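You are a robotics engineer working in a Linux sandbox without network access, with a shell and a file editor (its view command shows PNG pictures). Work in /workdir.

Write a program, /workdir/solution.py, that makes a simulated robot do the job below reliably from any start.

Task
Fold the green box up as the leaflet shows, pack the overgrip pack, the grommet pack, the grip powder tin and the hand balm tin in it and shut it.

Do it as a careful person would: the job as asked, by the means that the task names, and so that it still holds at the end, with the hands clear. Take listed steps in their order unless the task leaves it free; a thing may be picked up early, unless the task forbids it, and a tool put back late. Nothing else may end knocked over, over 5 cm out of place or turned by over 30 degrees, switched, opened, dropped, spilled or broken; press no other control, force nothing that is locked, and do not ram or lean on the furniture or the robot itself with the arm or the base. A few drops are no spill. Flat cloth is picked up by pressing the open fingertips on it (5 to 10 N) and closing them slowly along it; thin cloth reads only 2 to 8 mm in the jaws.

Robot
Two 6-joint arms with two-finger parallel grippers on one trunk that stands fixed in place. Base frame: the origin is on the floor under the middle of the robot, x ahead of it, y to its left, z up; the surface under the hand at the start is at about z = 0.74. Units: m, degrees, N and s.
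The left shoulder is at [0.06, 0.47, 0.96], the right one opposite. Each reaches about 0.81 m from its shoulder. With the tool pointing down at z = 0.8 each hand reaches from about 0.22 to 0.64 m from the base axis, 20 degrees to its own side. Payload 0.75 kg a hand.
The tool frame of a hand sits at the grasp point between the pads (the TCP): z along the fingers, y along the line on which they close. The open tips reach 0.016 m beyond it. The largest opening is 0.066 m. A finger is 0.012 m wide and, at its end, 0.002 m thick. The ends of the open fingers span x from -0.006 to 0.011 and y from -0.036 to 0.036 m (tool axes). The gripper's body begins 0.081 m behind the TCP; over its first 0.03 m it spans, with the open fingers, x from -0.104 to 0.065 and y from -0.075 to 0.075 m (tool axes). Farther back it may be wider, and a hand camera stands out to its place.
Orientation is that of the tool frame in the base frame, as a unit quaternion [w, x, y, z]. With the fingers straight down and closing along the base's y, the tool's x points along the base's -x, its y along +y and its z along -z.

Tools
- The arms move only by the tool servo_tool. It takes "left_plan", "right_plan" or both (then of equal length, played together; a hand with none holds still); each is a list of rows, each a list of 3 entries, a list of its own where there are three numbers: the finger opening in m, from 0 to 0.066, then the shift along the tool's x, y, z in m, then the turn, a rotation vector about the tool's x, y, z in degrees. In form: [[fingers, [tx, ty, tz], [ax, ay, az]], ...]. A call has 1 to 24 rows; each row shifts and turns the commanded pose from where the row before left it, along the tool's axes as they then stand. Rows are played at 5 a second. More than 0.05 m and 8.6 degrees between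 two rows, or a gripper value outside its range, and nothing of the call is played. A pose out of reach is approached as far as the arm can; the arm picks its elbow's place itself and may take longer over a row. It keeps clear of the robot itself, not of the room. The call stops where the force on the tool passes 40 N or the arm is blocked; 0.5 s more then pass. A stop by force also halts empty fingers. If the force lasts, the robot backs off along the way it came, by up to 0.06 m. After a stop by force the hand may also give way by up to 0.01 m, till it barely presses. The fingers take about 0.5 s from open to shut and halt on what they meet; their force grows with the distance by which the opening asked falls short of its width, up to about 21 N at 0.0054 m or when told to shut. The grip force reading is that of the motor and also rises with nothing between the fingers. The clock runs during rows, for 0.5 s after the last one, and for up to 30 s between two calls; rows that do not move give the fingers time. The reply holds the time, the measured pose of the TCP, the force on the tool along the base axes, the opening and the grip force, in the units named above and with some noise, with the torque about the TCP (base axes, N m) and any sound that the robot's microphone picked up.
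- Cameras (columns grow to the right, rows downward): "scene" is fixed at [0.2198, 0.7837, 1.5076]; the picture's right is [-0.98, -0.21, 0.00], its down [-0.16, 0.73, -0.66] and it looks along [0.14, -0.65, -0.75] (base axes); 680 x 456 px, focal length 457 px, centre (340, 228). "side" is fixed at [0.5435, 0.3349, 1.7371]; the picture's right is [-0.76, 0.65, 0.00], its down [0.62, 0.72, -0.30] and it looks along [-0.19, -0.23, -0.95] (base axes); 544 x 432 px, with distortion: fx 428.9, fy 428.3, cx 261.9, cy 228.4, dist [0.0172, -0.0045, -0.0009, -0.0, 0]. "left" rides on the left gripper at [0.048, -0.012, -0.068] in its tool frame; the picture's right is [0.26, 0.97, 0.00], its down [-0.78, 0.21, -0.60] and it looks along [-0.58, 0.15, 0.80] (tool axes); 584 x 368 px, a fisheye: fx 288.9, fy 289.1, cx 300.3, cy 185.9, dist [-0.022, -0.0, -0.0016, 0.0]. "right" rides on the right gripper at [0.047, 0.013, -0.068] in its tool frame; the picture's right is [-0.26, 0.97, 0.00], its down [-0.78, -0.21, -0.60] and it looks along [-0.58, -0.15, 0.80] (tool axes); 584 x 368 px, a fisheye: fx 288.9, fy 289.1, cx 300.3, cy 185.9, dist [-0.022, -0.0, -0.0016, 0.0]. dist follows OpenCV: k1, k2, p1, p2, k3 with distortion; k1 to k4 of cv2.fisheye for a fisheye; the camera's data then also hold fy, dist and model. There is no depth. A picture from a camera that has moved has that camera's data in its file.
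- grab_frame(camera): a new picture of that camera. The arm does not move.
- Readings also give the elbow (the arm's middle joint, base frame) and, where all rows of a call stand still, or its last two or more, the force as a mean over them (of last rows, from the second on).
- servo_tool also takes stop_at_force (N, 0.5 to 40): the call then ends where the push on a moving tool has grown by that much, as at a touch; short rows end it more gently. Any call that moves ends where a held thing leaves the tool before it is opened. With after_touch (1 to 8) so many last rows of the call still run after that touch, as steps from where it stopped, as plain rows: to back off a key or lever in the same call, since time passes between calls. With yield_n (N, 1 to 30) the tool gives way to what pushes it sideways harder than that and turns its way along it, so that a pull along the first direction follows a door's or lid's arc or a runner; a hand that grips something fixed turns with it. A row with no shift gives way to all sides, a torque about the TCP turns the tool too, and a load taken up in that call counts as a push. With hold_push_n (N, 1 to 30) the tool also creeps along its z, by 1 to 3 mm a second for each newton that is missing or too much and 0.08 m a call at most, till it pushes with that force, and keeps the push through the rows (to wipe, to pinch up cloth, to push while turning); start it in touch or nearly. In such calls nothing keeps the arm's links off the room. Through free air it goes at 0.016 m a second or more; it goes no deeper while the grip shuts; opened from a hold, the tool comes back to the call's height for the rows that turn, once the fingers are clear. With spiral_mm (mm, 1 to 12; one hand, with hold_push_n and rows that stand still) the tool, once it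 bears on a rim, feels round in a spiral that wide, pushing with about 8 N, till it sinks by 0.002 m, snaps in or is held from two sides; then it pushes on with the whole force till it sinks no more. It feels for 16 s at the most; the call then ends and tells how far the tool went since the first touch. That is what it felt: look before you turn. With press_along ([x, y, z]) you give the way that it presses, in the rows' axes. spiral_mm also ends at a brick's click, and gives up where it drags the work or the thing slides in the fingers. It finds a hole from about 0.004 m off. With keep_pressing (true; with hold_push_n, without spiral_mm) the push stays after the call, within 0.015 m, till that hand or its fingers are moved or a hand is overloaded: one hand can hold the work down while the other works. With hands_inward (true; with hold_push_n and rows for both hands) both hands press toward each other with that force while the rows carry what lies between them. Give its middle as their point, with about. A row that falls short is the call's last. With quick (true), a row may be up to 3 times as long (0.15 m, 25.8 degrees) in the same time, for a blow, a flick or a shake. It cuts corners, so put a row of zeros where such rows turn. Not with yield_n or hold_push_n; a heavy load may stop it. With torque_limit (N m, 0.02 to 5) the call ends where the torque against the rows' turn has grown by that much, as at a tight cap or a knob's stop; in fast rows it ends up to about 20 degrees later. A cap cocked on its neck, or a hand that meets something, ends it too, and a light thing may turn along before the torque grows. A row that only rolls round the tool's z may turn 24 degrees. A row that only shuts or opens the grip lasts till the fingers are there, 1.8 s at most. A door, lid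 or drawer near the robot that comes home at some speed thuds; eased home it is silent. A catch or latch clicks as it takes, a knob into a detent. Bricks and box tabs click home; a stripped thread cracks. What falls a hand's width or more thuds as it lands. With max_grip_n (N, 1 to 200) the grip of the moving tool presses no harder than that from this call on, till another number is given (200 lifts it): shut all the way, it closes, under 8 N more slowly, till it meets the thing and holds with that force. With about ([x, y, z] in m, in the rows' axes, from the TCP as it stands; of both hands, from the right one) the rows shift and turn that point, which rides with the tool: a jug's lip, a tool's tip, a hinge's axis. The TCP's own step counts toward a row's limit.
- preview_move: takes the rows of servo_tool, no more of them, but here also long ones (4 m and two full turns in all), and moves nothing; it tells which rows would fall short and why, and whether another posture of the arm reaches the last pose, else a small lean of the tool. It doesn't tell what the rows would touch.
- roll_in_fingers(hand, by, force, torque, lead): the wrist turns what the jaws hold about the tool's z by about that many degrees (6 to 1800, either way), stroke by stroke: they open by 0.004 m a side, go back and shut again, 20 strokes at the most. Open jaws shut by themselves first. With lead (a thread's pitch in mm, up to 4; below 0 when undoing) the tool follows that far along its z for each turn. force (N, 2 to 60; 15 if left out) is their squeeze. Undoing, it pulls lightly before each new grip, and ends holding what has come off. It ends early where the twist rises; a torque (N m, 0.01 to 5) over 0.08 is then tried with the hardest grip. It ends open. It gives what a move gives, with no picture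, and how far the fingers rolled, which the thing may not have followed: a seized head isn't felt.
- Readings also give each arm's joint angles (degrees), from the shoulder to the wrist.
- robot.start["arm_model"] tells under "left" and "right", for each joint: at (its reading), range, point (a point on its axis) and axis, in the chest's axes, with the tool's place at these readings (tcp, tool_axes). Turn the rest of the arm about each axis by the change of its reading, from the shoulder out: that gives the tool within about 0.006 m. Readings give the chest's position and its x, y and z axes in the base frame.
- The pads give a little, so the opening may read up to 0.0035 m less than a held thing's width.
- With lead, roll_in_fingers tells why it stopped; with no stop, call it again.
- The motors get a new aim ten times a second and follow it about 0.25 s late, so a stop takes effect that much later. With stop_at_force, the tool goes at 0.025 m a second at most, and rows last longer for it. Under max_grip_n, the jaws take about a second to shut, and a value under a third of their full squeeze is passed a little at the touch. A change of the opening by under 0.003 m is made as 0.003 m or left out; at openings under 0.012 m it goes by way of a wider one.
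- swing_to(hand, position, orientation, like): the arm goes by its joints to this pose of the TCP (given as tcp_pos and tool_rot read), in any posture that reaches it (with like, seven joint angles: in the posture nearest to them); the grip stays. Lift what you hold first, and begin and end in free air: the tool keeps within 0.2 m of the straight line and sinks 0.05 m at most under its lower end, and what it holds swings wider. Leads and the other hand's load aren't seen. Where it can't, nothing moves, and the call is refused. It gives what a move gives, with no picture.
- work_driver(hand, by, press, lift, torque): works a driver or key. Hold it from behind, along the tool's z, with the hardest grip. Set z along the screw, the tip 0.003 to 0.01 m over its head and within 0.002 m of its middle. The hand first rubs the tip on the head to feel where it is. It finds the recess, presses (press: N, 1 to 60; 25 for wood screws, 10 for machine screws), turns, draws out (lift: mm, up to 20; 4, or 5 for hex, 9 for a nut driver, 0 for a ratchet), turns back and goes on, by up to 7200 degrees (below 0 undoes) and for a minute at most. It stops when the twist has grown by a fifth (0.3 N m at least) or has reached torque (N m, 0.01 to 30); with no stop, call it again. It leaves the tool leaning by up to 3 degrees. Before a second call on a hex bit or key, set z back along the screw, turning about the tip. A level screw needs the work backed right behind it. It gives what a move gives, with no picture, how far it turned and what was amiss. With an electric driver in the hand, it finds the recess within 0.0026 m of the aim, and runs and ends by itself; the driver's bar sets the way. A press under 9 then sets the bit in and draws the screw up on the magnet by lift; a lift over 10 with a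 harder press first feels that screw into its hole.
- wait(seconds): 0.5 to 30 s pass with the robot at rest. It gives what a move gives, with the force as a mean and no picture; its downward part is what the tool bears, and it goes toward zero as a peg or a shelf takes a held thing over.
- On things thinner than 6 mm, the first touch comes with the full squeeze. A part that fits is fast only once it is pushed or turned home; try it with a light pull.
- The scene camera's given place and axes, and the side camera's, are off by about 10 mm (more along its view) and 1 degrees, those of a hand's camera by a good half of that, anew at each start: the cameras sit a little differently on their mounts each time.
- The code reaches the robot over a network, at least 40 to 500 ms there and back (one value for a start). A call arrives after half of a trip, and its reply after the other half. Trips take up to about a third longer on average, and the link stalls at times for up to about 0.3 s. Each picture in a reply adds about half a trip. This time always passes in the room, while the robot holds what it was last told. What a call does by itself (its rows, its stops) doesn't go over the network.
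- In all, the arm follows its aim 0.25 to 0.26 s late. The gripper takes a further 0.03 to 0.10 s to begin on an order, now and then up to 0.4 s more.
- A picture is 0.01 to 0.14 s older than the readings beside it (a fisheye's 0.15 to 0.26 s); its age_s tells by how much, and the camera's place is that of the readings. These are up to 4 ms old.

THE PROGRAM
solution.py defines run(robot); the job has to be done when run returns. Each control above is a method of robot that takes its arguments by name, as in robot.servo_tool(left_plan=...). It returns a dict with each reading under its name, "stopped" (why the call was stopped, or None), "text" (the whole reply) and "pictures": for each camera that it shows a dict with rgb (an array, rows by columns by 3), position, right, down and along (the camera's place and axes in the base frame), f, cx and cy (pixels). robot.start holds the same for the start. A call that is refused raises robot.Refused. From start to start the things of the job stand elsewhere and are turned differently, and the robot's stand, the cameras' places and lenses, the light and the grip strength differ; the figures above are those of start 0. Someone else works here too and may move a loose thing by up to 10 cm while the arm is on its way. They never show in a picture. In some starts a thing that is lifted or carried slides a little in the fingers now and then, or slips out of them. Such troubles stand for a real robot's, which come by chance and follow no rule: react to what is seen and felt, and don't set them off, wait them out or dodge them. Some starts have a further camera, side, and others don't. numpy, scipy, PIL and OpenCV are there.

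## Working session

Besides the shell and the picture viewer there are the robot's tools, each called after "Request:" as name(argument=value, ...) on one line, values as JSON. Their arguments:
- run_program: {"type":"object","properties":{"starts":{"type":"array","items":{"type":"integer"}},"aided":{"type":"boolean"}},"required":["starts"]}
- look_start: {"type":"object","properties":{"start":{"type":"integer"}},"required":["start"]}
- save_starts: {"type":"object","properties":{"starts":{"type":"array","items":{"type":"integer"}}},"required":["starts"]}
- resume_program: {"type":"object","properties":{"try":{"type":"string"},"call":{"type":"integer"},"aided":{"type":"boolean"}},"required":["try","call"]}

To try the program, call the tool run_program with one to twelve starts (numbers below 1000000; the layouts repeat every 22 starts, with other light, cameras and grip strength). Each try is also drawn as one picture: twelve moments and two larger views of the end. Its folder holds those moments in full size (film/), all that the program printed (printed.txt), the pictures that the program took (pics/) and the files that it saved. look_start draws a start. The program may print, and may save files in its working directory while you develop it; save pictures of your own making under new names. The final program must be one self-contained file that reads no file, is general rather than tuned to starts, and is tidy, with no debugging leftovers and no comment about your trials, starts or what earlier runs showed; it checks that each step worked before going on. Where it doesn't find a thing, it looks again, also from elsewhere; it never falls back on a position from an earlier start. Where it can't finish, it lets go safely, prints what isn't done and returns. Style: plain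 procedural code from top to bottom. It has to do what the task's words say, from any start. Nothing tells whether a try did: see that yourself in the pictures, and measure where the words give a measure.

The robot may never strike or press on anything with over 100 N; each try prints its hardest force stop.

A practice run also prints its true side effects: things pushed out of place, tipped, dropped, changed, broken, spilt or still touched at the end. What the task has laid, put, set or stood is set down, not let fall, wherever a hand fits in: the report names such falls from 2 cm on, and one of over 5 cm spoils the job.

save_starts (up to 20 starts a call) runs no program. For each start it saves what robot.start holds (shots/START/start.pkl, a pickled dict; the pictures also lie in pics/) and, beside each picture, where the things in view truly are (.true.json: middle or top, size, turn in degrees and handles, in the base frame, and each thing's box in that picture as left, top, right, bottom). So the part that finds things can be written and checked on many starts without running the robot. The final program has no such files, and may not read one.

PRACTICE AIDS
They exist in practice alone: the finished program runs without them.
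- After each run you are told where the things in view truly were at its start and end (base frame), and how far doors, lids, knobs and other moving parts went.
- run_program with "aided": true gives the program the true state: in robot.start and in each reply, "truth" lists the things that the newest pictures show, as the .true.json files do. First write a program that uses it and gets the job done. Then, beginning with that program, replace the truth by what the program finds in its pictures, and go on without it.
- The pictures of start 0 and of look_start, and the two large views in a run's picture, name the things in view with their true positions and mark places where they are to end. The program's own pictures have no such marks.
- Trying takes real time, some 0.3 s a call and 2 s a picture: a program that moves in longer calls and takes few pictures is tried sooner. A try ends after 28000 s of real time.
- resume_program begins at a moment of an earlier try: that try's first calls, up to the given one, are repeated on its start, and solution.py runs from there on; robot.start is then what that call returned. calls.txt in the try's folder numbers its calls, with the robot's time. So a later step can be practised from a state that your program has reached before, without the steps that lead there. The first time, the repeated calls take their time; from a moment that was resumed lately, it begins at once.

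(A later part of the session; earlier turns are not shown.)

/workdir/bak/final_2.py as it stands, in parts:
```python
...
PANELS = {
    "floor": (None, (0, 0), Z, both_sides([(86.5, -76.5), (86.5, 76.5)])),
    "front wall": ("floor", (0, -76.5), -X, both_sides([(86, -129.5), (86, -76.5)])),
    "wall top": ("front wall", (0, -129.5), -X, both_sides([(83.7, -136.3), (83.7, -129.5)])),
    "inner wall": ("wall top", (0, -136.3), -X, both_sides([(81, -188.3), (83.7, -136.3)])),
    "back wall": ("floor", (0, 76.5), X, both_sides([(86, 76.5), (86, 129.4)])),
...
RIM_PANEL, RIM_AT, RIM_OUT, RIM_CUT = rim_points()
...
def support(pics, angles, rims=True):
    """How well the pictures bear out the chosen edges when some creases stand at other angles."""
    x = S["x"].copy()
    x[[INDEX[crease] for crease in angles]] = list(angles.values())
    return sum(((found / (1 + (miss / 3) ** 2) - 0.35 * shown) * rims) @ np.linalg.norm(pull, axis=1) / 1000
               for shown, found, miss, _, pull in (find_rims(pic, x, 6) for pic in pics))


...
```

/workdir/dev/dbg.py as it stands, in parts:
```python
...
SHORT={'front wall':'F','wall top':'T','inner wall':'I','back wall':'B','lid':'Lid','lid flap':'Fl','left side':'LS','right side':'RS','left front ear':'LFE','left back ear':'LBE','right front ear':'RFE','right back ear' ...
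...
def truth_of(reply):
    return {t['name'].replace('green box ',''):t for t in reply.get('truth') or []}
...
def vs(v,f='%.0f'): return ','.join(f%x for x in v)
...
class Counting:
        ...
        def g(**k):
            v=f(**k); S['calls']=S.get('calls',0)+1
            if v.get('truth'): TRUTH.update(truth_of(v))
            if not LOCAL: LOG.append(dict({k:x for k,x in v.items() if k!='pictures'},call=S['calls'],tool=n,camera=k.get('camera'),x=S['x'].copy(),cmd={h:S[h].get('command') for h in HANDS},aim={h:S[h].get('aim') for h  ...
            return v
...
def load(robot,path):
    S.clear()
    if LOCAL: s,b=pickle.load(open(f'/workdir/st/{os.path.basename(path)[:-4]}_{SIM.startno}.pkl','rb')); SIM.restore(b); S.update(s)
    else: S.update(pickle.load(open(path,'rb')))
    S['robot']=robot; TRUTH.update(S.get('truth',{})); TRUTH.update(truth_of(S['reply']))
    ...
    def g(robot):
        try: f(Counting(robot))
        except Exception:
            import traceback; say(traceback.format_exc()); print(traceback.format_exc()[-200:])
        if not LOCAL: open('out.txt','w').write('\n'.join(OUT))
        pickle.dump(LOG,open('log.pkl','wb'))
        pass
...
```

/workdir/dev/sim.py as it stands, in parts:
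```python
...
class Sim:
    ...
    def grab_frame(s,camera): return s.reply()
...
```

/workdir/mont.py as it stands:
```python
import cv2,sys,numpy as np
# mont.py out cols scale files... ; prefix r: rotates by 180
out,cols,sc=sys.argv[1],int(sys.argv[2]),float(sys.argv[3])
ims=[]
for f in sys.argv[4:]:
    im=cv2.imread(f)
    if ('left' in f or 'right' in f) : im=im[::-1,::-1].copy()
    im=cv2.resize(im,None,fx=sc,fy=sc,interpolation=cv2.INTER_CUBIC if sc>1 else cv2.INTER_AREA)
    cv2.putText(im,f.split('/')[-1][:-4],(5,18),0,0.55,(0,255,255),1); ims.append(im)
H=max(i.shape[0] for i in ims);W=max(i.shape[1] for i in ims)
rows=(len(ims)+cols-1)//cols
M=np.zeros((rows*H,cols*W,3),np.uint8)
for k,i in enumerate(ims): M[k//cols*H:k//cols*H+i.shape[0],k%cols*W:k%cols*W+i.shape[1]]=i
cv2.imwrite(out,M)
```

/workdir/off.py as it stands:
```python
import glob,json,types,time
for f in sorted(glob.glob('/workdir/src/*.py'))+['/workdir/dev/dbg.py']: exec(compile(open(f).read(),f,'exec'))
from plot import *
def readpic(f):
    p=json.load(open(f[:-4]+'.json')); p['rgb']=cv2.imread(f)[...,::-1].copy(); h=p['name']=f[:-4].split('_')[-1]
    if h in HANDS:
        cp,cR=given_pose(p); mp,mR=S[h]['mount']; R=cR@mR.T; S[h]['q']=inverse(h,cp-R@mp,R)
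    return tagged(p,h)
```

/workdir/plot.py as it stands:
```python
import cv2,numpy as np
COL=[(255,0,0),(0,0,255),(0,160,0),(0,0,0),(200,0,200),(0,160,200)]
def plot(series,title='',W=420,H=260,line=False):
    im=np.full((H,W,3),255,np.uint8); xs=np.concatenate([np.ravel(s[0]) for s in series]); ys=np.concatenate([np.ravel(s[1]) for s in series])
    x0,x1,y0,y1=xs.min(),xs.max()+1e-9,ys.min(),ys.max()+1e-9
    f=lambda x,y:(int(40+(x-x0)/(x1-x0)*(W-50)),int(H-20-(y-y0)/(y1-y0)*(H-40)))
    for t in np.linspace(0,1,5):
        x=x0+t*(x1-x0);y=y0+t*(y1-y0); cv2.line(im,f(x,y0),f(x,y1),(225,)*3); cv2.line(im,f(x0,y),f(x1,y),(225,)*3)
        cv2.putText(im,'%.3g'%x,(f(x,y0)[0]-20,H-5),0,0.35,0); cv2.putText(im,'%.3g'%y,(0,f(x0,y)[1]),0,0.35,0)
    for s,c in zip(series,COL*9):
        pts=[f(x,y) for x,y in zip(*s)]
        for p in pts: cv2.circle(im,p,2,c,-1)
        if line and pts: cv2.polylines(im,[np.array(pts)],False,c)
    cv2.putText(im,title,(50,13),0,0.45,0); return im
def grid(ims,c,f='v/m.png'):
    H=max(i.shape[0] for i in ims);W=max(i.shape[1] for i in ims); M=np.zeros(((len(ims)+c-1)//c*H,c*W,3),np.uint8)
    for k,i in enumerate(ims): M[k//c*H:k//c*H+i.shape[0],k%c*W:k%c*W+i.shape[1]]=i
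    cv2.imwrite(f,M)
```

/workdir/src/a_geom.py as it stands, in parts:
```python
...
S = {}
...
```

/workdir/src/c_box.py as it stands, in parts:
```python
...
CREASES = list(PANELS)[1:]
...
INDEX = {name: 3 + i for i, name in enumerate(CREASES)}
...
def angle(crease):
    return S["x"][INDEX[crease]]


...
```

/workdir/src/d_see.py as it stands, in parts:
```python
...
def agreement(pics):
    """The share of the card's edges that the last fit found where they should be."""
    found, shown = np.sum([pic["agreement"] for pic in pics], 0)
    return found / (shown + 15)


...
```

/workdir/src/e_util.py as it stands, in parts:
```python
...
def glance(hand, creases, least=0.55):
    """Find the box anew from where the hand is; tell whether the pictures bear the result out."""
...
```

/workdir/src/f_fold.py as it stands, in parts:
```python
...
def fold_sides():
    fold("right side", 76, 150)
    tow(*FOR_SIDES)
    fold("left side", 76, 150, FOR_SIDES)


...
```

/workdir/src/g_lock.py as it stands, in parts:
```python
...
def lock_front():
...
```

```bash
cd /workdir && cat > t46.py <<'E'
exec(open('/workdir/off.py').read())
import pickle,sys
st=pickle.load(open('runs/075_start220/inner.pkl','rb'))
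S.update(st if 'x' in st else st['S'])
P='runs/074_start220/pics/'
def go(ids,creases):
    global pictures
    pics=[readpic(P+'%d_%s.png'%(i,n)) for i,n in zip(ids,('scene','side','left'))]
    pictures=lambda hand: pics
    ok=glance('left',creases,0.7)
    print(ids,ok,'%.2f'%agreement(pics),vs(S['x'][:3]*[1e3,1e3,1]),{SHORT[n]:round(angle(n)) for n in CREASES if abs(angle(n))>2})
    return pics
def tell_look(results,pics): print('  ',['%.2f %s'%(r[0],vs(r[1][:3]*[1e3,1e3,1])) for r in results])
go((510,511,513),['left side','right side','inner wall'])
go((520,521,523),['right side','right front ear','right back ear'])
go((550,551,553),["front wall", "inner wall", "left side", "right side"])
go((560,561,563),["left side"])
go((565,566,568),[n for n in CREASES if angle(n)>10])
E
python t46.py 2>&1 | tail -20; awk '$1>=484 && $1<=514 {printf "%s:%s:%s ", $1,$2,substr($4,1,5)}' runs/074_start220/calls.txt
```

```text
   ['0.92 387,201,-7']
(510, 511, 513) True 0.92 387,201,-7 {'I': 45, 'LS': 79, 'LFE': 83, 'LBE': 82, 'RS': 74, 'RFE': 84, 'RBE': 85}
   ['0.90 377,202,-7']
(520, 521, 523) True 0.90 377,202,-7 {'I': 44, 'LS': 79, 'LFE': 83, 'LBE': 82, 'RS': 85, 'RFE': 83, 'RBE': 85}
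   ['0.80 387,247,-3']
(550, 551, 553) True 0.80 387,247,-3 {'F': 102, 'I': 75, 'LS': 79, 'LFE': 85, 'LBE': 82, 'RS': 83, 'RFE': 85, 'RBE': 85}
   ['0.05 386,270,1', '0.67 448,299,-51', '0.67 448,299,-51']
(560, 561, 563) False 0.67 387,247,-3 {'F': 102, 'I': 75, 'LS': 79, 'LFE': 85, 'LBE': 82, 'RS': 83, 'RFE': 85, 'RBE': 85}
   ['0.04 388,258,-4', '0.21 455,281,-41', '0.73 448,298,-51']
(565, 566, 568) True 0.73 448,298,-51 {'F': 23, 'I': 104, 'LS': 79, 'LFE': 82, 'LBE': 91, 'RS': 82, 'RFE': 82, 'RBE': 87}
484:966.2:servo 485:970.1:servo 486:970.2:grab_ 487:970.5:grab_ 488:971.7:wait 489:971.8:grab_ 490:977.4:servo 491:979.1:servo 492:981.0:servo 493:984.4:servo 494:985.9:servo 495:991.4:servo 496:993.0:servo 497:999.6:wait 498:1002.5:servo 499:1005.1:wait 500:1007.6:servo 501:1009.5:servo 502:1013.7:servo 503:1015.4:servo 504:1017.5:servo 505:1019.0:servo 506:1020.7:servo 507:1023.1:servo 508:1024.0:swing 509:1025.5:servo 510:1027.1:servo 511:1029.4:servo 512:1030.3:swing 513:1034.5:servo 514:1036.4:servo 
```

```bash
cd /workdir && cat mkstate; grep -n -A16 "^def load" dev/dbg.py; grep -n -A8 "^def save" dev/dbg.py; python mont.py v/m.png 2 1.0 runs/074_start220/pics/550_scene.png runs/074_start220/pics/553_left.png
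```

```text
#!/usr/bin/env python
# mkstate run basestate call -> runs/run/c<call>.pkl
exec(open('/workdir/off.py').read())
run,st,c=sys.argv[1],sys.argv[2],int(sys.argv[3])
S.update(pickle.load(open(f'runs/{run}/{st}.pkl','rb'))); T=S['truth']
for r in pickle.load(open(f'runs/{run}/log.pkl','rb')):
    if r['call']>c: break
    T.update(truth_of(r)); last=r
    if r['tool']!='grab_frame': take_readings(r)
S['x']=r['x']; S['calls']=c
for h in HANDS:
    a=last['aim'][h]; S[h].update(command=last['cmd'][h],aim=a,lead=last['lead'][h],aim_q=joints_for(h,a[0]-a[1]@TIP,a[1]))
pickle.dump(dict(S),open(f'runs/{run}/c{c}.pkl','wb')); print(vs(S['x'][:17]*([1e3,1e3]+[1]*15)))
36:def load(robot,path):
37-    S.clear()
38-    if LOCAL: s,b=pickle.load(open(f'/workdir/st/{os.path.basename(path)[:-4]}_{SIM.startno}.pkl','rb')); SIM.restore(b); S.update(s)
39-    else: S.update(pickle.load(open(path,'rb')))
40-    S['robot']=robot; TRUTH.update(S.get('truth',{})); TRUTH.update(truth_of(S['reply']))
41-def quiet(f):
42-    def g(robot):
43-        try: f(Counting(robot))
44-        except Exception:
45-            import traceback; say(traceback.format_exc()); print(traceback.format_exc()[-200:])
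46-        if not LOCAL: open('out.txt','w').write('\n'.join(OUT))
47-        pickle.dump(LOG,open('log.pkl','wb'))
48-        pass
49-    return g
50-def true_box(): b=TRUTH['green box']; return np.r_[b['centre'][:2],b['yaw']]
51-def local_begin(robot):
52-    S.clear(); S.update(robot=robot,left={},right={},x=np.zeros(83),P=np.eye(83)*1e-8,fixed=[]); take_readings(robot.start)
32:def save(name):
33-    S['truth']=dict(TRUTH)
34-    if LOCAL: pickle.dump(({k:v for k,v in S.items() if k!='robot'},SIM.state()),open(f'/workdir/st/{name}_{SIM.startno}.pkl','wb'))
35-    else: pickle.dump({k:v for k,v in S.items() if k!='robot'},open(name+'.pkl','wb')); say('saved',name,'call',S.get('calls')); print(name,S.get('calls'),end='; ')
36-def load(robot,path):
37-    S.clear()
38-    if LOCAL: s,b=pickle.load(open(f'/workdir/st/{os.path.basename(path)[:-4]}_{SIM.startno}.pkl','rb')); SIM.restore(b); S.update(s)
39-    else: S.update(pickle.load(open(path,'rb')))
40-    S['robot']=robot; TRUTH.update(S.get('truth',{})); TRUTH.update(truth_of(S['reply']))
```

View /workdir/v/m.png

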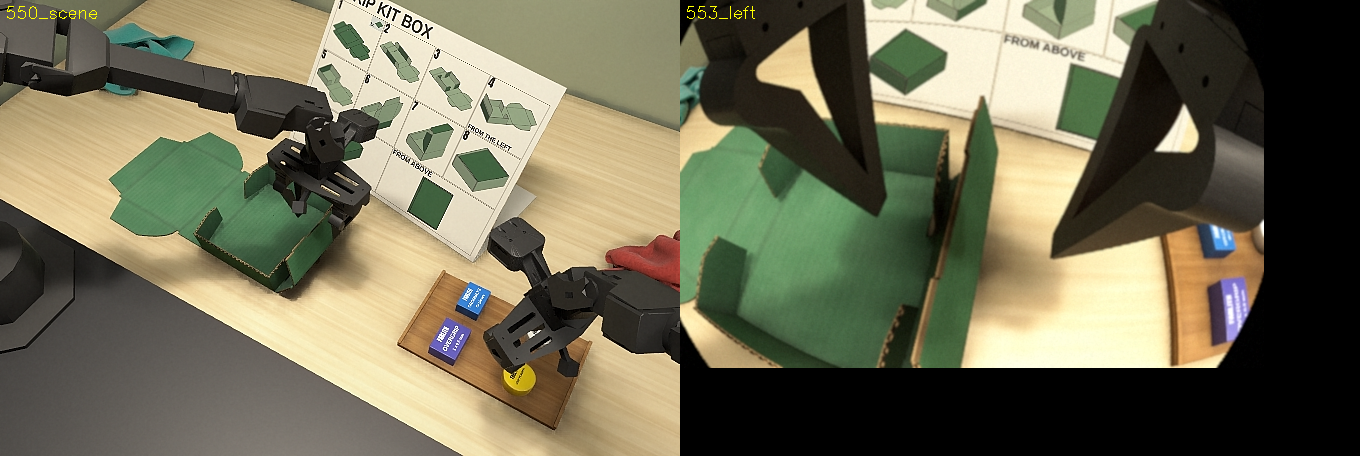

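```bash
cd /workdir && cat > solution.py <<'E'
def run(robot):
    r = robot.start
    print([(k, r[k]) for k in ("left_tcp_pos", "left_tool_rot", "left_opening", "left_contact_force", "stopped")])
    robot.grab_frame(camera="scene"); robot.grab_frame(camera="left"); robot.grab_frame(camera="side")
E
```

```text
(no output)
```

Request:
resume_program(try="074_start220", call=521, aided=true)

```text
start 220: the program ran to its end; ended at 1064 s after 3 calls; force stops 3, the hardest at 51 N; side effects: kit box front is still touched; kit box inner is still touched; picture: runs/076_start220/film.png
truly, at the start (base frame, m): green box middle [0.35, 0.233, 0.741], turned -27.0 degrees; overgrip pack middle [0.346, -0.09, 0.758], turned -2.0 degrees; green box inside top [0.35, 0.234, 0.743], turned -27.0 degrees; grommet pack middle [0.426, -0.092, 0.758], turned -2.0 degrees; grip powder tin middle [0.342, -0.195, 0.758], turned -2.0 degrees; hand balm tin middle [0.422, -0.197, 0.758], turned -2.0 degrees; goods board middle [0.383, -0.146, 0.746], turned -2.0 degrees; green box right side middle [0.451, 0.182, 0.741], turned to -0.0 degrees (shut 90.0, open 0.0); green box front wall middle [0.303, 0.141, 0.741], turned to -0.0 degrees (shut 90.0, open 0.0); green box right front ear middle [0.404, 0.09, 0.741], turned to -0.0 degrees (shut 90.0, open 0.0); green box wall top middle [0.289, 0.114, 0.741], turned to -0.0 degrees (shut 90.0, open 0.0); green box inner wall middle [0.276, 0.088, 0.741], turned to -0.0 degrees (shut 90.0, open 0.0); green box back wall middle [0.396, 0.325, 0.741], turned to -0.0 degrees (shut 90.0, open 0.0); green box right back ear middle [0.497, 0.273, 0.741], turned to 0.0 degrees (shut 90.0, open 0.0);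 green box left side middle [0.249, 0.284, 0.741], turned to -0.0 degrees (shut 90.0, open 0.0); box leaflet middle [0.64, 0.123, 0.873], turned -102.0 degrees
truly, at the end (base frame, m): green box middle [0.414, 0.307, 0.742], turned -43.0 degrees; overgrip pack middle [0.346, -0.09, 0.758], turned -2.0 degrees; green box inside top [0.416, 0.308, 0.744], turned -43.0 degrees; grommet pack middle [0.426, -0.092, 0.758], turned -2.0 degrees; grip powder tin middle [0.342, -0.195, 0.758], turned -2.0 degrees; hand balm tin middle [0.422, -0.197, 0.758], turned -2.0 degrees; green box inner wall middle [0.322, 0.209, 0.77], turned to 78.3 degrees (shut 90.0, open 0.0); green box wall top middle [0.323, 0.21, 0.743], turned to 14.7 degrees (shut 90.0, open 0.0); green box front wall middle [0.343, 0.232, 0.742], turned to 1.1 degrees (shut 90.0, open 0.0); green box left front ear middle [0.317, 0.295, 0.773], turned to 84.9 degrees (shut 90.0, open 0.0); green box right front ear middle [0.407, 0.209, 0.772], turned to 84.6 degrees (shut 90.0, open 0.0); green box left side middle [0.348, 0.37, 0.768], turned to 79.2 degrees (shut 90.0, open 0.0); goods board middle [0.383, -0.146, 0.746], turned -2.0 degrees; green box right side middle [0.48, 0.245, 0.768], turned to 81.6 degrees (shut 90.0, open 0.0); green box left back ear middle [0.421, 0.406, 0.774], turned to 82.7 degrees (shut 90.0, open 0.0); green box right back ear middle [0.511, 0.32, 0.773], turned to 84.7 degrees (shut 90.0, open 0.0)
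truly, parts that move: green box right side turns from 90 (shut) to 0 (open) degrees: -0 at the start, -0 to 144.6 on the way, 81.6 at the end; green box front wall turns from 90 (shut) to 0 (open) degrees: -0 at the start, -0.3 to 93.5 on the way, 1.1 at the end; green box right front ear turns from 90 (shut) to 0 (open) degrees: -0 at the start, -18.1 to 145.8 on the way, 84.6 at the end; green box wall top turns from 90 (shut) to 0 (open) degrees: -0 at the start, -0.3 to 15.2 on the way, 14.7 at the end; green box inner wall turns from 90 (shut) to 0 (open) degrees: -0 at the start, -0 to 87 on the way, 78.3 at the end; green box back wall turns from 90 (shut) to 0 (open) degrees: -0 at the start, -0.5 to 0.4 on the way, -0 at the end; green box right back ear turns from 90 (shut) to 0 (open) degrees: 0 at the start, -18.4 to 147.7 on the way, 84.7 at the end; green box left side turns from 90 (shut) to 0 (open) degrees: -0 at the start, -0 to 134.9 on the way, 79.2 at the end
[('left_tcp_pos', [0.2953, 0.2408, 0.7583]), ('left_tool_rot', [0.024, 0.744, 0.668, 0.014]), ('left_opening', 0.0639), ('left_contact_force', [-1.2, -0.7, 17.4]), ('stopped', None)]
```

Request:
resume_program(try="074_start220", call=519, aided=true)

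```text
start 220: the program ran to its end; ended at 1060 s after 3 calls; force stops 3, the hardest at 51 N; side effects: kit box inner is still touched; picture: runs/077_start220/film.png
truly, at the start (base frame, m): green box middle [0.35, 0.233, 0.741], turned -27.0 degrees; overgrip pack middle [0.346, -0.09, 0.758], turned -2.0 degrees; green box inside top [0.35, 0.234, 0.743], turned -27.0 degrees; grommet pack middle [0.426, -0.092, 0.758], turned -2.0 degrees; grip powder tin middle [0.342, -0.195, 0.758], turned -2.0 degrees; hand balm tin middle [0.422, -0.197, 0.758], turned -2.0 degrees; goods board middle [0.383, -0.146, 0.746], turned -2.0 degrees; green box right side middle [0.451, 0.182, 0.741], turned to -0.0 degrees (shut 90.0, open 0.0); green box front wall middle [0.303, 0.141, 0.741], turned to -0.0 degrees (shut 90.0, open 0.0); green box right front ear middle [0.404, 0.09, 0.741], turned to -0.0 degrees (shut 90.0, open 0.0); green box wall top middle [0.289, 0.114, 0.741], turned to -0.0 degrees (shut 90.0, open 0.0); green box inner wall middle [0.276, 0.088, 0.741], turned to -0.0 degrees (shut 90.0, open 0.0); green box back wall middle [0.396, 0.325, 0.741], turned to -0.0 degrees (shut 90.0, open 0.0); green box right back ear middle [0.497, 0.273, 0.741], turned to 0.0 degrees (shut 90.0, open 0.0); green box left side middle [0.249, 0.284, 0.741], turned to -0.0 degrees (shut 90.0, open 0.0); box leaflet middle [0.64, 0.123, 0.873], turned -102.0 degrees
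truly, at the end (base frame, m): green box middle [0.388, 0.299, 0.741], turned -35.0 degrees; overgrip pack middle [0.346, -0.09, 0.758], turned -2.0 degrees; green box inside top [0.389, 0.301, 0.743], turned -35.0 degrees; grommet pack middle [0.426, -0.092, 0.758], turned -2.0 degrees; grip powder tin middle [0.342, -0.195, 0.758], turned -2.0 degrees; hand balm tin middle [0.422, -0.197, 0.758], turned -2.0 degrees; green box inner wall middle [0.333, 0.219, 0.817], turned to 51.0 degrees (shut 90.0, open 0.0); green box left front ear middle [0.293, 0.272, 0.773], turned to 85.1 degrees (shut 90.0, open 0.0); green box wall top middle [0.327, 0.212, 0.79], turned to 4.1 degrees (shut 90.0, open 0.0); green box front wall middle [0.336, 0.224, 0.764], turned to 58.3 degrees (shut 90.0, open 0.0); green box left side middle [0.312, 0.351, 0.768], turned to 79.3 degrees (shut 90.0, open 0.0); green box right front ear middle [0.395, 0.202, 0.772], turned to 84.7 degrees (shut 90.0, open 0.0); goods board middle [0.383, -0.146, 0.746], turned -2.0 degrees; green box right side middle [0.462, 0.248, 0.768], turned to 81.6 degrees (shut 90.0, open 0.0); green box left back ear middle [0.38, 0.398, 0.773], turned to 82.7 degrees (shut 90.0, open 0.0); green box right back ear middle [0.481, 0.327, 0.772], turned to 84.7 degrees (shut 90.0, open 0.0)
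truly, parts that move: green box right side turns from 90 (shut) to 0 (open) degrees: -0 at the start, -0 to 144.6 on the way, 81.6 at the end; green box front wall turns from 90 (shut) to 0 (open) degrees: -0 at the start, -0.3 to 93.5 on the way, 58.3 at the end; green box right front ear turns from 90 (shut) to 0 (open) degrees: -0 at the start, -18.1 to 145.8 on the way, 84.7 at the end; green box wall top turns from 90 (shut) to 0 (open) degrees: -0 at the start, -0.3 to 15.2 on the way, 4.1 at the end; green box inner wall turns from 90 (shut) to 0 (open) degrees: -0 at the start, -0 to 87 on the way, 51 at the end; green box back wall turns from 90 (shut) to 0 (open) degrees: -0 at the start, -0.5 to 0.4 on the way, -0 at the end; green box right back ear turns from 90 (shut) to 0 (open) degrees: 0 at the start, -18.4 to 147.7 on the way, 84.7 at the end; green box left side turns from 90 (shut) to 0 (open) degrees: -0 at the start, -0 to 134.9 on the way, 79.3 at the end
[('left_tcp_pos', [0.2955, 0.2425, 0.8273]), ('left_tool_rot', [0.017, 0.75, 0.66, 0.019]), ('left_opening', 0.0626), ('left_contact_force', [7.2, -9.4, -4.8]), ('stopped', None)]
```

```bash
cd /workdir && ls runs/076_start220/pics runs/077_start220/pics | tail -30; python mont.py v/m.png 2 0.9 $(ls runs/077_start220/pics/*_scene.png | tail -1) $(ls runs/076_start220/pics/*_scene.png | tail -1)
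```

```text
runs/076_start220/pics:
577_scene.json
577_scene.png
578_left.json
578_left.png
579_side.json
579_side.png

runs/077_start220/pics:
575_scene.json
575_scene.png
576_left.json
576_left.png
577_side.json
577_side.png
```

View /workdir/v/m.png

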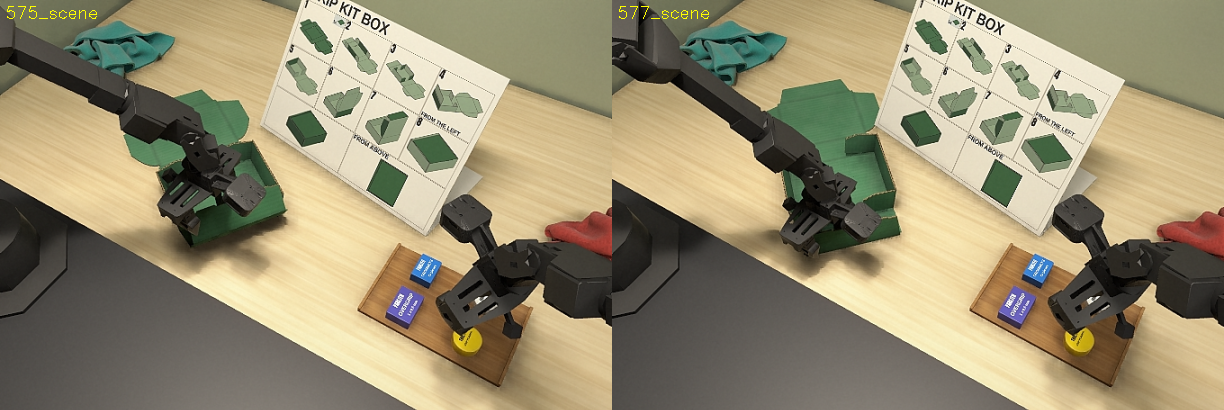

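```bash
cd /workdir && cp bak/final_2.py solution.py
cat >> t46.py <<'E'
E
python - <<'E'
s=open('/workdir/t46.py').read().split("go((550")[0]
s+='''
pics=go((550,551,553),["front wall", "inner wall", "left side", "right side"])
own=RIM_CUT & np.array([n in ("front wall","inner wall","wall top") for n in PANELS])[RIM_PANEL]
print('    '+' '.join('%4d'%i for i in range(20,106,10)))
for f in range(30,106,5): print('%3d '%f+' '.join('%4.0f'%support(pics,{"front wall":f,"inner wall":i},own) for i in range(20,106,10)))
'''
open('/workdir/t47.py','w').write(s)
E
python t47.py | tail -18
```

```text
(550, 551, 553) True 0.80 387,247,-3 {'F': 102, 'I': 75, 'LS': 79, 'LFE': 85, 'LBE': 82, 'RS': 83, 'RFE': 85, 'RBE': 85}
      20   30   40   50   60   70   80   90  100
 30  -37  -24  -25  -31   -8   -4  -15   -8   -2
 35  -36  -25  -26  -21   -4  -11  -10    1   -6
 40  -22  -24  -26   -4   -1  -11    6   -4   -3
 45  -23  -23  -11   -1  -11   11   -3   -1   -2
 50  -23  -19   -2   -2   14   -0   -1   -1   -1
 55  -22   -2    0   17   -1   -3   -2   -2   -1
 60    4   -2    6   -6   -6   -6   -5   -4   -1
 65   -2    3  -10   -6   -5   -5   -4   -4    1
 70    1   -9   -5   -5   -6   -5   -3   -3    4
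 75   -9   -9   -7   -7   -6   -6   -5   -3    7
 80  -10   -8   -9   -8   -8   -6   -5    1    7
 85  -11  -10   -8   -8   -7   -6   -4    7    3
 90  -15  -13  -11  -12  -11  -10   -4    5   -3
 95   -8   -7   -6   -6   -4   -2    8    5    2
100   -5   -5   -4   -3   -1    4   10    4    3
105   -5   -3   -2   -0    4   10    3    2    2
```

```bash
cd /workdir && python - <<'E'
s=open('/workdir/t46.py').read().split("go((550")[0]
s+='''
_sc=search_creases
def search_creases(c,pics):
    _sc(c,pics); print('   search',c,vs(S['x'][:3]*[1e3,1e3,1]),[round(angle(n)) for n in c])
pics=go((550,551,553),["front wall", "inner wall", "left side", "right side"])
pics=go((550,551,553),["front wall", "inner wall", "left side", "right side"])
'''
open('/workdir/t47.py','w').write(s)
E
python t47.py | tail -14; grep -l -E "look .* F~" runs/0[5-7]*/out.txt | head -20; grep -h -E "look .* F~" runs/0[5-7]*/out.txt | sed -E 's/ [0-9]+\/[0-9]+//g' | cut -c1-120 | head -30
```

```text
   ['0.90 377,202,-7']
(520, 521, 523) True 0.90 377,202,-7 {'I': 44, 'LS': 79, 'LFE': 83, 'LBE': 82, 'RS': 85, 'RFE': 83, 'RBE': 85}
   search ['front wall', 'inner wall'] 387,248,-3 [100, 75]
   search ['inner wall'] 387,248,-3 [75]
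   search ['left side'] 387,248,-3 [79]
   search ['right side'] 387,248,-3 [82]
   ['0.80 387,247,-3']
(550, 551, 553) True 0.80 387,247,-3 {'F': 102, 'I': 75, 'LS': 79, 'LFE': 85, 'LBE': 82, 'RS': 83, 'RFE': 85, 'RBE': 85}
   search ['front wall', 'inner wall'] 387,248,-3 [55, 50]
   search ['inner wall'] 387,248,-3 [50]
   search ['left side'] 387,248,-3 [79]
   search ['right side'] 387,248,-3 [83]
   ['0.92 387,248,-3']
(550, 551, 553) True 0.92 387,248,-3 {'F': 54, 'I': 50, 'LS': 79, 'LFE': 84, 'LBE': 82, 'RS': 82, 'RFE': 84, 'RBE': 86}
runs/053_start3/out.txt
runs/053_start6/out.txt
runs/056_start10/out.txt
runs/056_start15/out.txt
runs/057_start22/out.txt
runs/060_start109/out.txt
[408] look 0.64 0.63 0.64 err 5,0,0 F~66(52) T~-0(35) I~107(72): F=52 T=35 I=72 B=0 LS=86 RS=86 LFE=86 RFE=85 x=361 y=11
[408] look 0.64 0.64 0.64 err 7,2,0 F~68(52) T~-0(42) I~30(70): F=52 T=42 I=70 LS=86 RS=86 LFE=87 RFE=85 y=114  
[446] look 0.70 0.70 0.70 err 6,2,0 F~49(20) T~-0(38) I~40(55) RFE~84(53): F=20 T=38 I=55 B=-0 RFE=53 x=383 yaw=-8 tilt=
[456] look 0.86 err 6,1,0 F~25(17) T~-0(38) I~76(55): F=17 RS=80 x=372  
[466] look 0.89 err 6,1,0 F~23(16) T~-0(38) I~82(56): x=363  
[476] look 0.83 err 5,1,-0 F~23(17) T~-0(38) I~90(56): LS=86 y=198  
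[504] look 0.78 0.78 0.78 err 6,4,1 F~31(18) T~-0(63) I~106(113) RFE~53(86): T=63 I=113 RS=71 LFE=89 RFE=86 y=181 yaw=-1
[514] look 0.92 err 6,3,-0 F~25(19) T~-0(42) I~108(70): T=42 I=70 RS=86 LFE=87 RFE=70 x=360  
[542] look 0.86 err 6,3,0 F~26(19) T~-0(42) I~107(70): F=19 T=42 I=70 RS=79 LFE=87 RFE=70 y=163 yaw=-12  
[538] look 0.64 0.64 0.64 err 5,-0,-0 F~90(52) T~-0(9) I~94(80): F=52 T=9 I=80 B=-0 LS=87 RS=86 LFE=86 RFE=85 x=369 y=20
[461] look 0.84 err -4,-0,0 F~95(90) T~-0(70) I~88(108): x=358 y=186  
[397] look 0.83 err -1,0,0 F~89(57) I~76(41): F=57 T=1 I=41 LS=69 LFE=86 RFE=86 x=377 y=269 yaw=-7  
[407] look 0.11 0.83 err -1,-0,1 F~91(46) I~79(40) LBE~50(86): F=46 LS=72 LFE=70 LBE=86 RBE=85 x=418 y=289 yaw=-37  
[417] look 0.89 err -1,0,0 F~92(47) I~79(40): LS=86 LFE=86 x=426 y=285 yaw=-35  
[427] look 0.88 err -1,0,1 F~97(48) I~77(40): F=48 RS=83 x=418 y=292  
[437] look 0.82 err -1,-1,1 F~97(48) I~82(40): LS=86 x=372 y=206 yaw=-9  
[391] look 0.69 0.69 0.69 err -5,-5,-1 F~-0(52) T~-0(17) I~43(76): F=52 I=76 B=-0 LS=86 RS=86 LFE=86 RFE=85 x=363 y=212 
```

```bash
cd /workdir && cat > t48.py <<'E'
exec(open('/workdir/off.py').read())
import re
rows=[]
for d in sorted(glob.glob('runs/06[0-4]_*')+glob.glob('runs/07[35]_*')):
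    try:
        a=pickle.load(open(d+'/fold_sides.pkl','rb')); b=pickle.load(open(d+'/inner.pkl','rb')); c=pickle.load(open(d+'/lock_front.pkl','rb'))
    except Exception as e: continue
    f=lambda s,n: s['truth'][n]['now']
    e=lambda s,n: s['x'][INDEX[n]]
    first=int(re.search(r'saved inner call (\d+)',open(d+'/out.txt').read())[1])
    rows.append((min(f(a,'left side'),f(a,'right side')),d[5:],*[round(g(s,n)) for s in (a,b) for n in ('left side','right side') for g in (f,e)],c['calls']-first))
rows.sort()
print(len(rows)); 
for r in rows[:12]+[r for r in rows[12:] if r[-1]>45]: print(r[1:])
print(np.percentile([r[0] for r in rows],[10,50,90]), np.percentile([min(r[6],r[8]) for r in rows],[0,10,50,90]))
E
python t48.py
```

```text
67
('061_start114', 87, 86, 80, 80, 87, 86, 81, 81, 40)
('075_start220', 86, 85, 82, 83, 86, 85, 84, 84, 38)
('060_start108', 85, 85, 83, 83, 85, 86, 84, 84, 42)
('060_start110', 86, 85, 83, 83, 86, 85, 84, 85, 41)
('061_start111', 86, 85, 83, 83, 87, 86, 84, 85, 38)
('073_start154', 85, 84, 83, 83, 85, 85, 84, 85, 43)
('075_start216', 86, 85, 83, 83, 86, 86, 84, 85, 41)
('061_start119', 86, 85, 83, 83, 86, 87, 85, 85, 41)
('064_start141', 85, 84, 84, 83, 85, 86, 85, 85, 43)
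('061_start117', 86, 85, 84, 83, 86, 84, 85, 85, 39)
('060_start103', 86, 85, 84, 83, 86, 87, 85, 85, 39)
('064_start132', 85, 84, 84, 84, 86, 86, 85, 85, 40)
('061_start113', 86, 85, 84, 84, 86, 86, 85, 85, 77)
('064_start135', 86, 85, 84, 84, 86, 85, 85, 86, 52)
('064_start142', 86, 85, 84, 84, 86, 86, 86, 86, 46)
('060_start109', 86, 85, 85, 84, 86, 87, 86, 86, 76)
('063_start130', 86, 86, 85, 85, 87, 86, 86, 86, 110)
[83.3 84.3 85. ] [74. 84. 85. 86.]
```

```bash
cd /workdir && awk -F'[][]' '$2>=362 && $2<=470' runs/060_start109/out.txt | sed -E 's/ [0-9]+\/[0-9]+//g; s/miss [-0-9,]+//g; s/ +/ /g' | cut -c1-190 | head -40
```

```text
[364] roof: F=91 T=9 I=57 LS=85 RS=84 LFE=98 RFE=96 |r g0/19 F 0,-12,8 
[366] roof: T=11 I=77 LFE=92 RFE=92 |r g0/19 F -0,-10,8 
[369] both: T=10 I=114 LFE=90 RFE=90 |l g41/0 F 16,-11,-2 
[371] rolled: T=41 I=124 LS=87 RS=87 x=365 y=204 |l g16/15 F -15,12,10 
[373] pinched: T=22 I=127 B=-2 x=362 y=198 tilt=4 |l g31/25 F -16,13,4 
[375] pinched: x=360 |l g31/24 F -16,11,3 
[377] pinched: F=89 T=16 LS=88 RS=88 |l g34/24 F -16,11,4 
[377] SETBACK the inner wall is not down: 
[391] look 0.69 0.69 0.69 err -5,-5,-1 F~-0(52) T~-0(17) I~43(76): F=52 I=76 B=-0 LS=86 RS=86 LFE=86 RFE=85 x=363 y=212 tilt=0 
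[396] look 0.95 err -3,-1,0 T~-0(17) I~90(76) LFE~80(86) LBE~23(86) RFE~90(85): 
[402] roof: F=69 T=23 I=91 LFE=88 RFE=92 |r g0/17 F 0,-9,7 
[404] roof: F=76 T=25 I=98 LS=90 RS=90 RFE=89 |r g0/17 F -1,-8,9 
[407] both: I=99 y=210 |l g42/2 F 14,-17,2 
[409] rolled: F=91 T=49 I=125 LFE=90 RFE=90 x=365 |l g11/16 F -13,11,4 
[418] press 19: T=62 I=116 x=374 y=197 yaw=-8 |r g0/19 F -0,-3,17 |l g10/2 F 6,-5,0 
[419] press 25: T=67 I=112 |r g0/19 F 0,6,19 |l g10/2 F 6,-5,-0 
[420] press 30: T=81 I=99 B=-1 |r g0/18 F 2,2,24 |l g10/2 F 5,-4,0 ['click, click']
[432] look 0.89 err -3,-1,-0 LBE~23(86): T=79 I=100 B=-0 y=110 
[436] rocked: RW=54 |l g50/3 F 6,-1,19 
[443] look 0.89 err -3,-0,-0 LBE~23(86): RW=27 
[447] rocked: RW=56 x=368 yaw=-5 |l g42/0 F 11,-2,14 
[454] look 0.93 err -2,-1,-0 LBE~23(86): RW=29 
[458] rocked: RW=79 y=108 |l g41/0 F 7,-1,17 
[465] look 0.93 err -3,0,-0 LBE~23(86) RBE~90(85): RW=42 x=366 
[470] upright: RW=108 |l g13/0 F 10,-5,9 
```

```bash
cd /workdir
python - <<'E'
exec(open('/workdir/off.py').read())
import os,re
L=pickle.load(open('runs/060_start109/log.pkl','rb'))
r=[r for r in L if r['call']==391][0]; print(r.keys())
for d in sorted(glob.glob('runs/05[3-9]_*')+glob.glob('runs/06*')+glob.glob('runs/07*')):
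    if not os.path.exists(d+'/log.pkl') or not os.path.exists(d+'/pics'): continue
    try: L=pickle.load(open(d+'/log.pkl','rb'))
    except Exception: continue
    out=[];T={}
    for r in L:
        T.update(truth_of(r))
        if r['tool']=='grab_frame' and 'front wall' in T and 'wall top' in T and T['front wall']['now']>10 and not (T['wall top']['now']>76 and T['front wall']['now']>88): out.append(r['call'])
    if out: print(d,len(out)//3,out[0],len(glob.glob(d+'/pics/*.png')),sum(r['tool']=='grab_frame' for r in L))
E
```

```text
dict_keys(['stopped', 'text', 'taken', 'truth', 'call', 'tool', 'camera', 'x', 'cmd', 'aim', 'lead'])
runs/063_start130 2 427 241 237
runs/064_start139 8 427 138 134
runs/065_start139 1 410 3 3
runs/066_start130 1 410 3 3
runs/067_start113 1 399 3 3
runs/068_start139 9 455 28 27
```

```bash
cd /workdir && cmp solution.py bak/final_2.py && echo same && wc -l solution.py src/*
```

```text
same
  1581 solution.py
    87 src/a_geom.py
   218 src/b_arm.py
   102 src/c_box.py
   345 src/d_see.py
   175 src/e_util.py
   259 src/f_fold.py
   141 src/g_lock.py
   128 src/h_pack.py
   130 src/i_shut.py
    28 src/j_main.py
  3194 total
```

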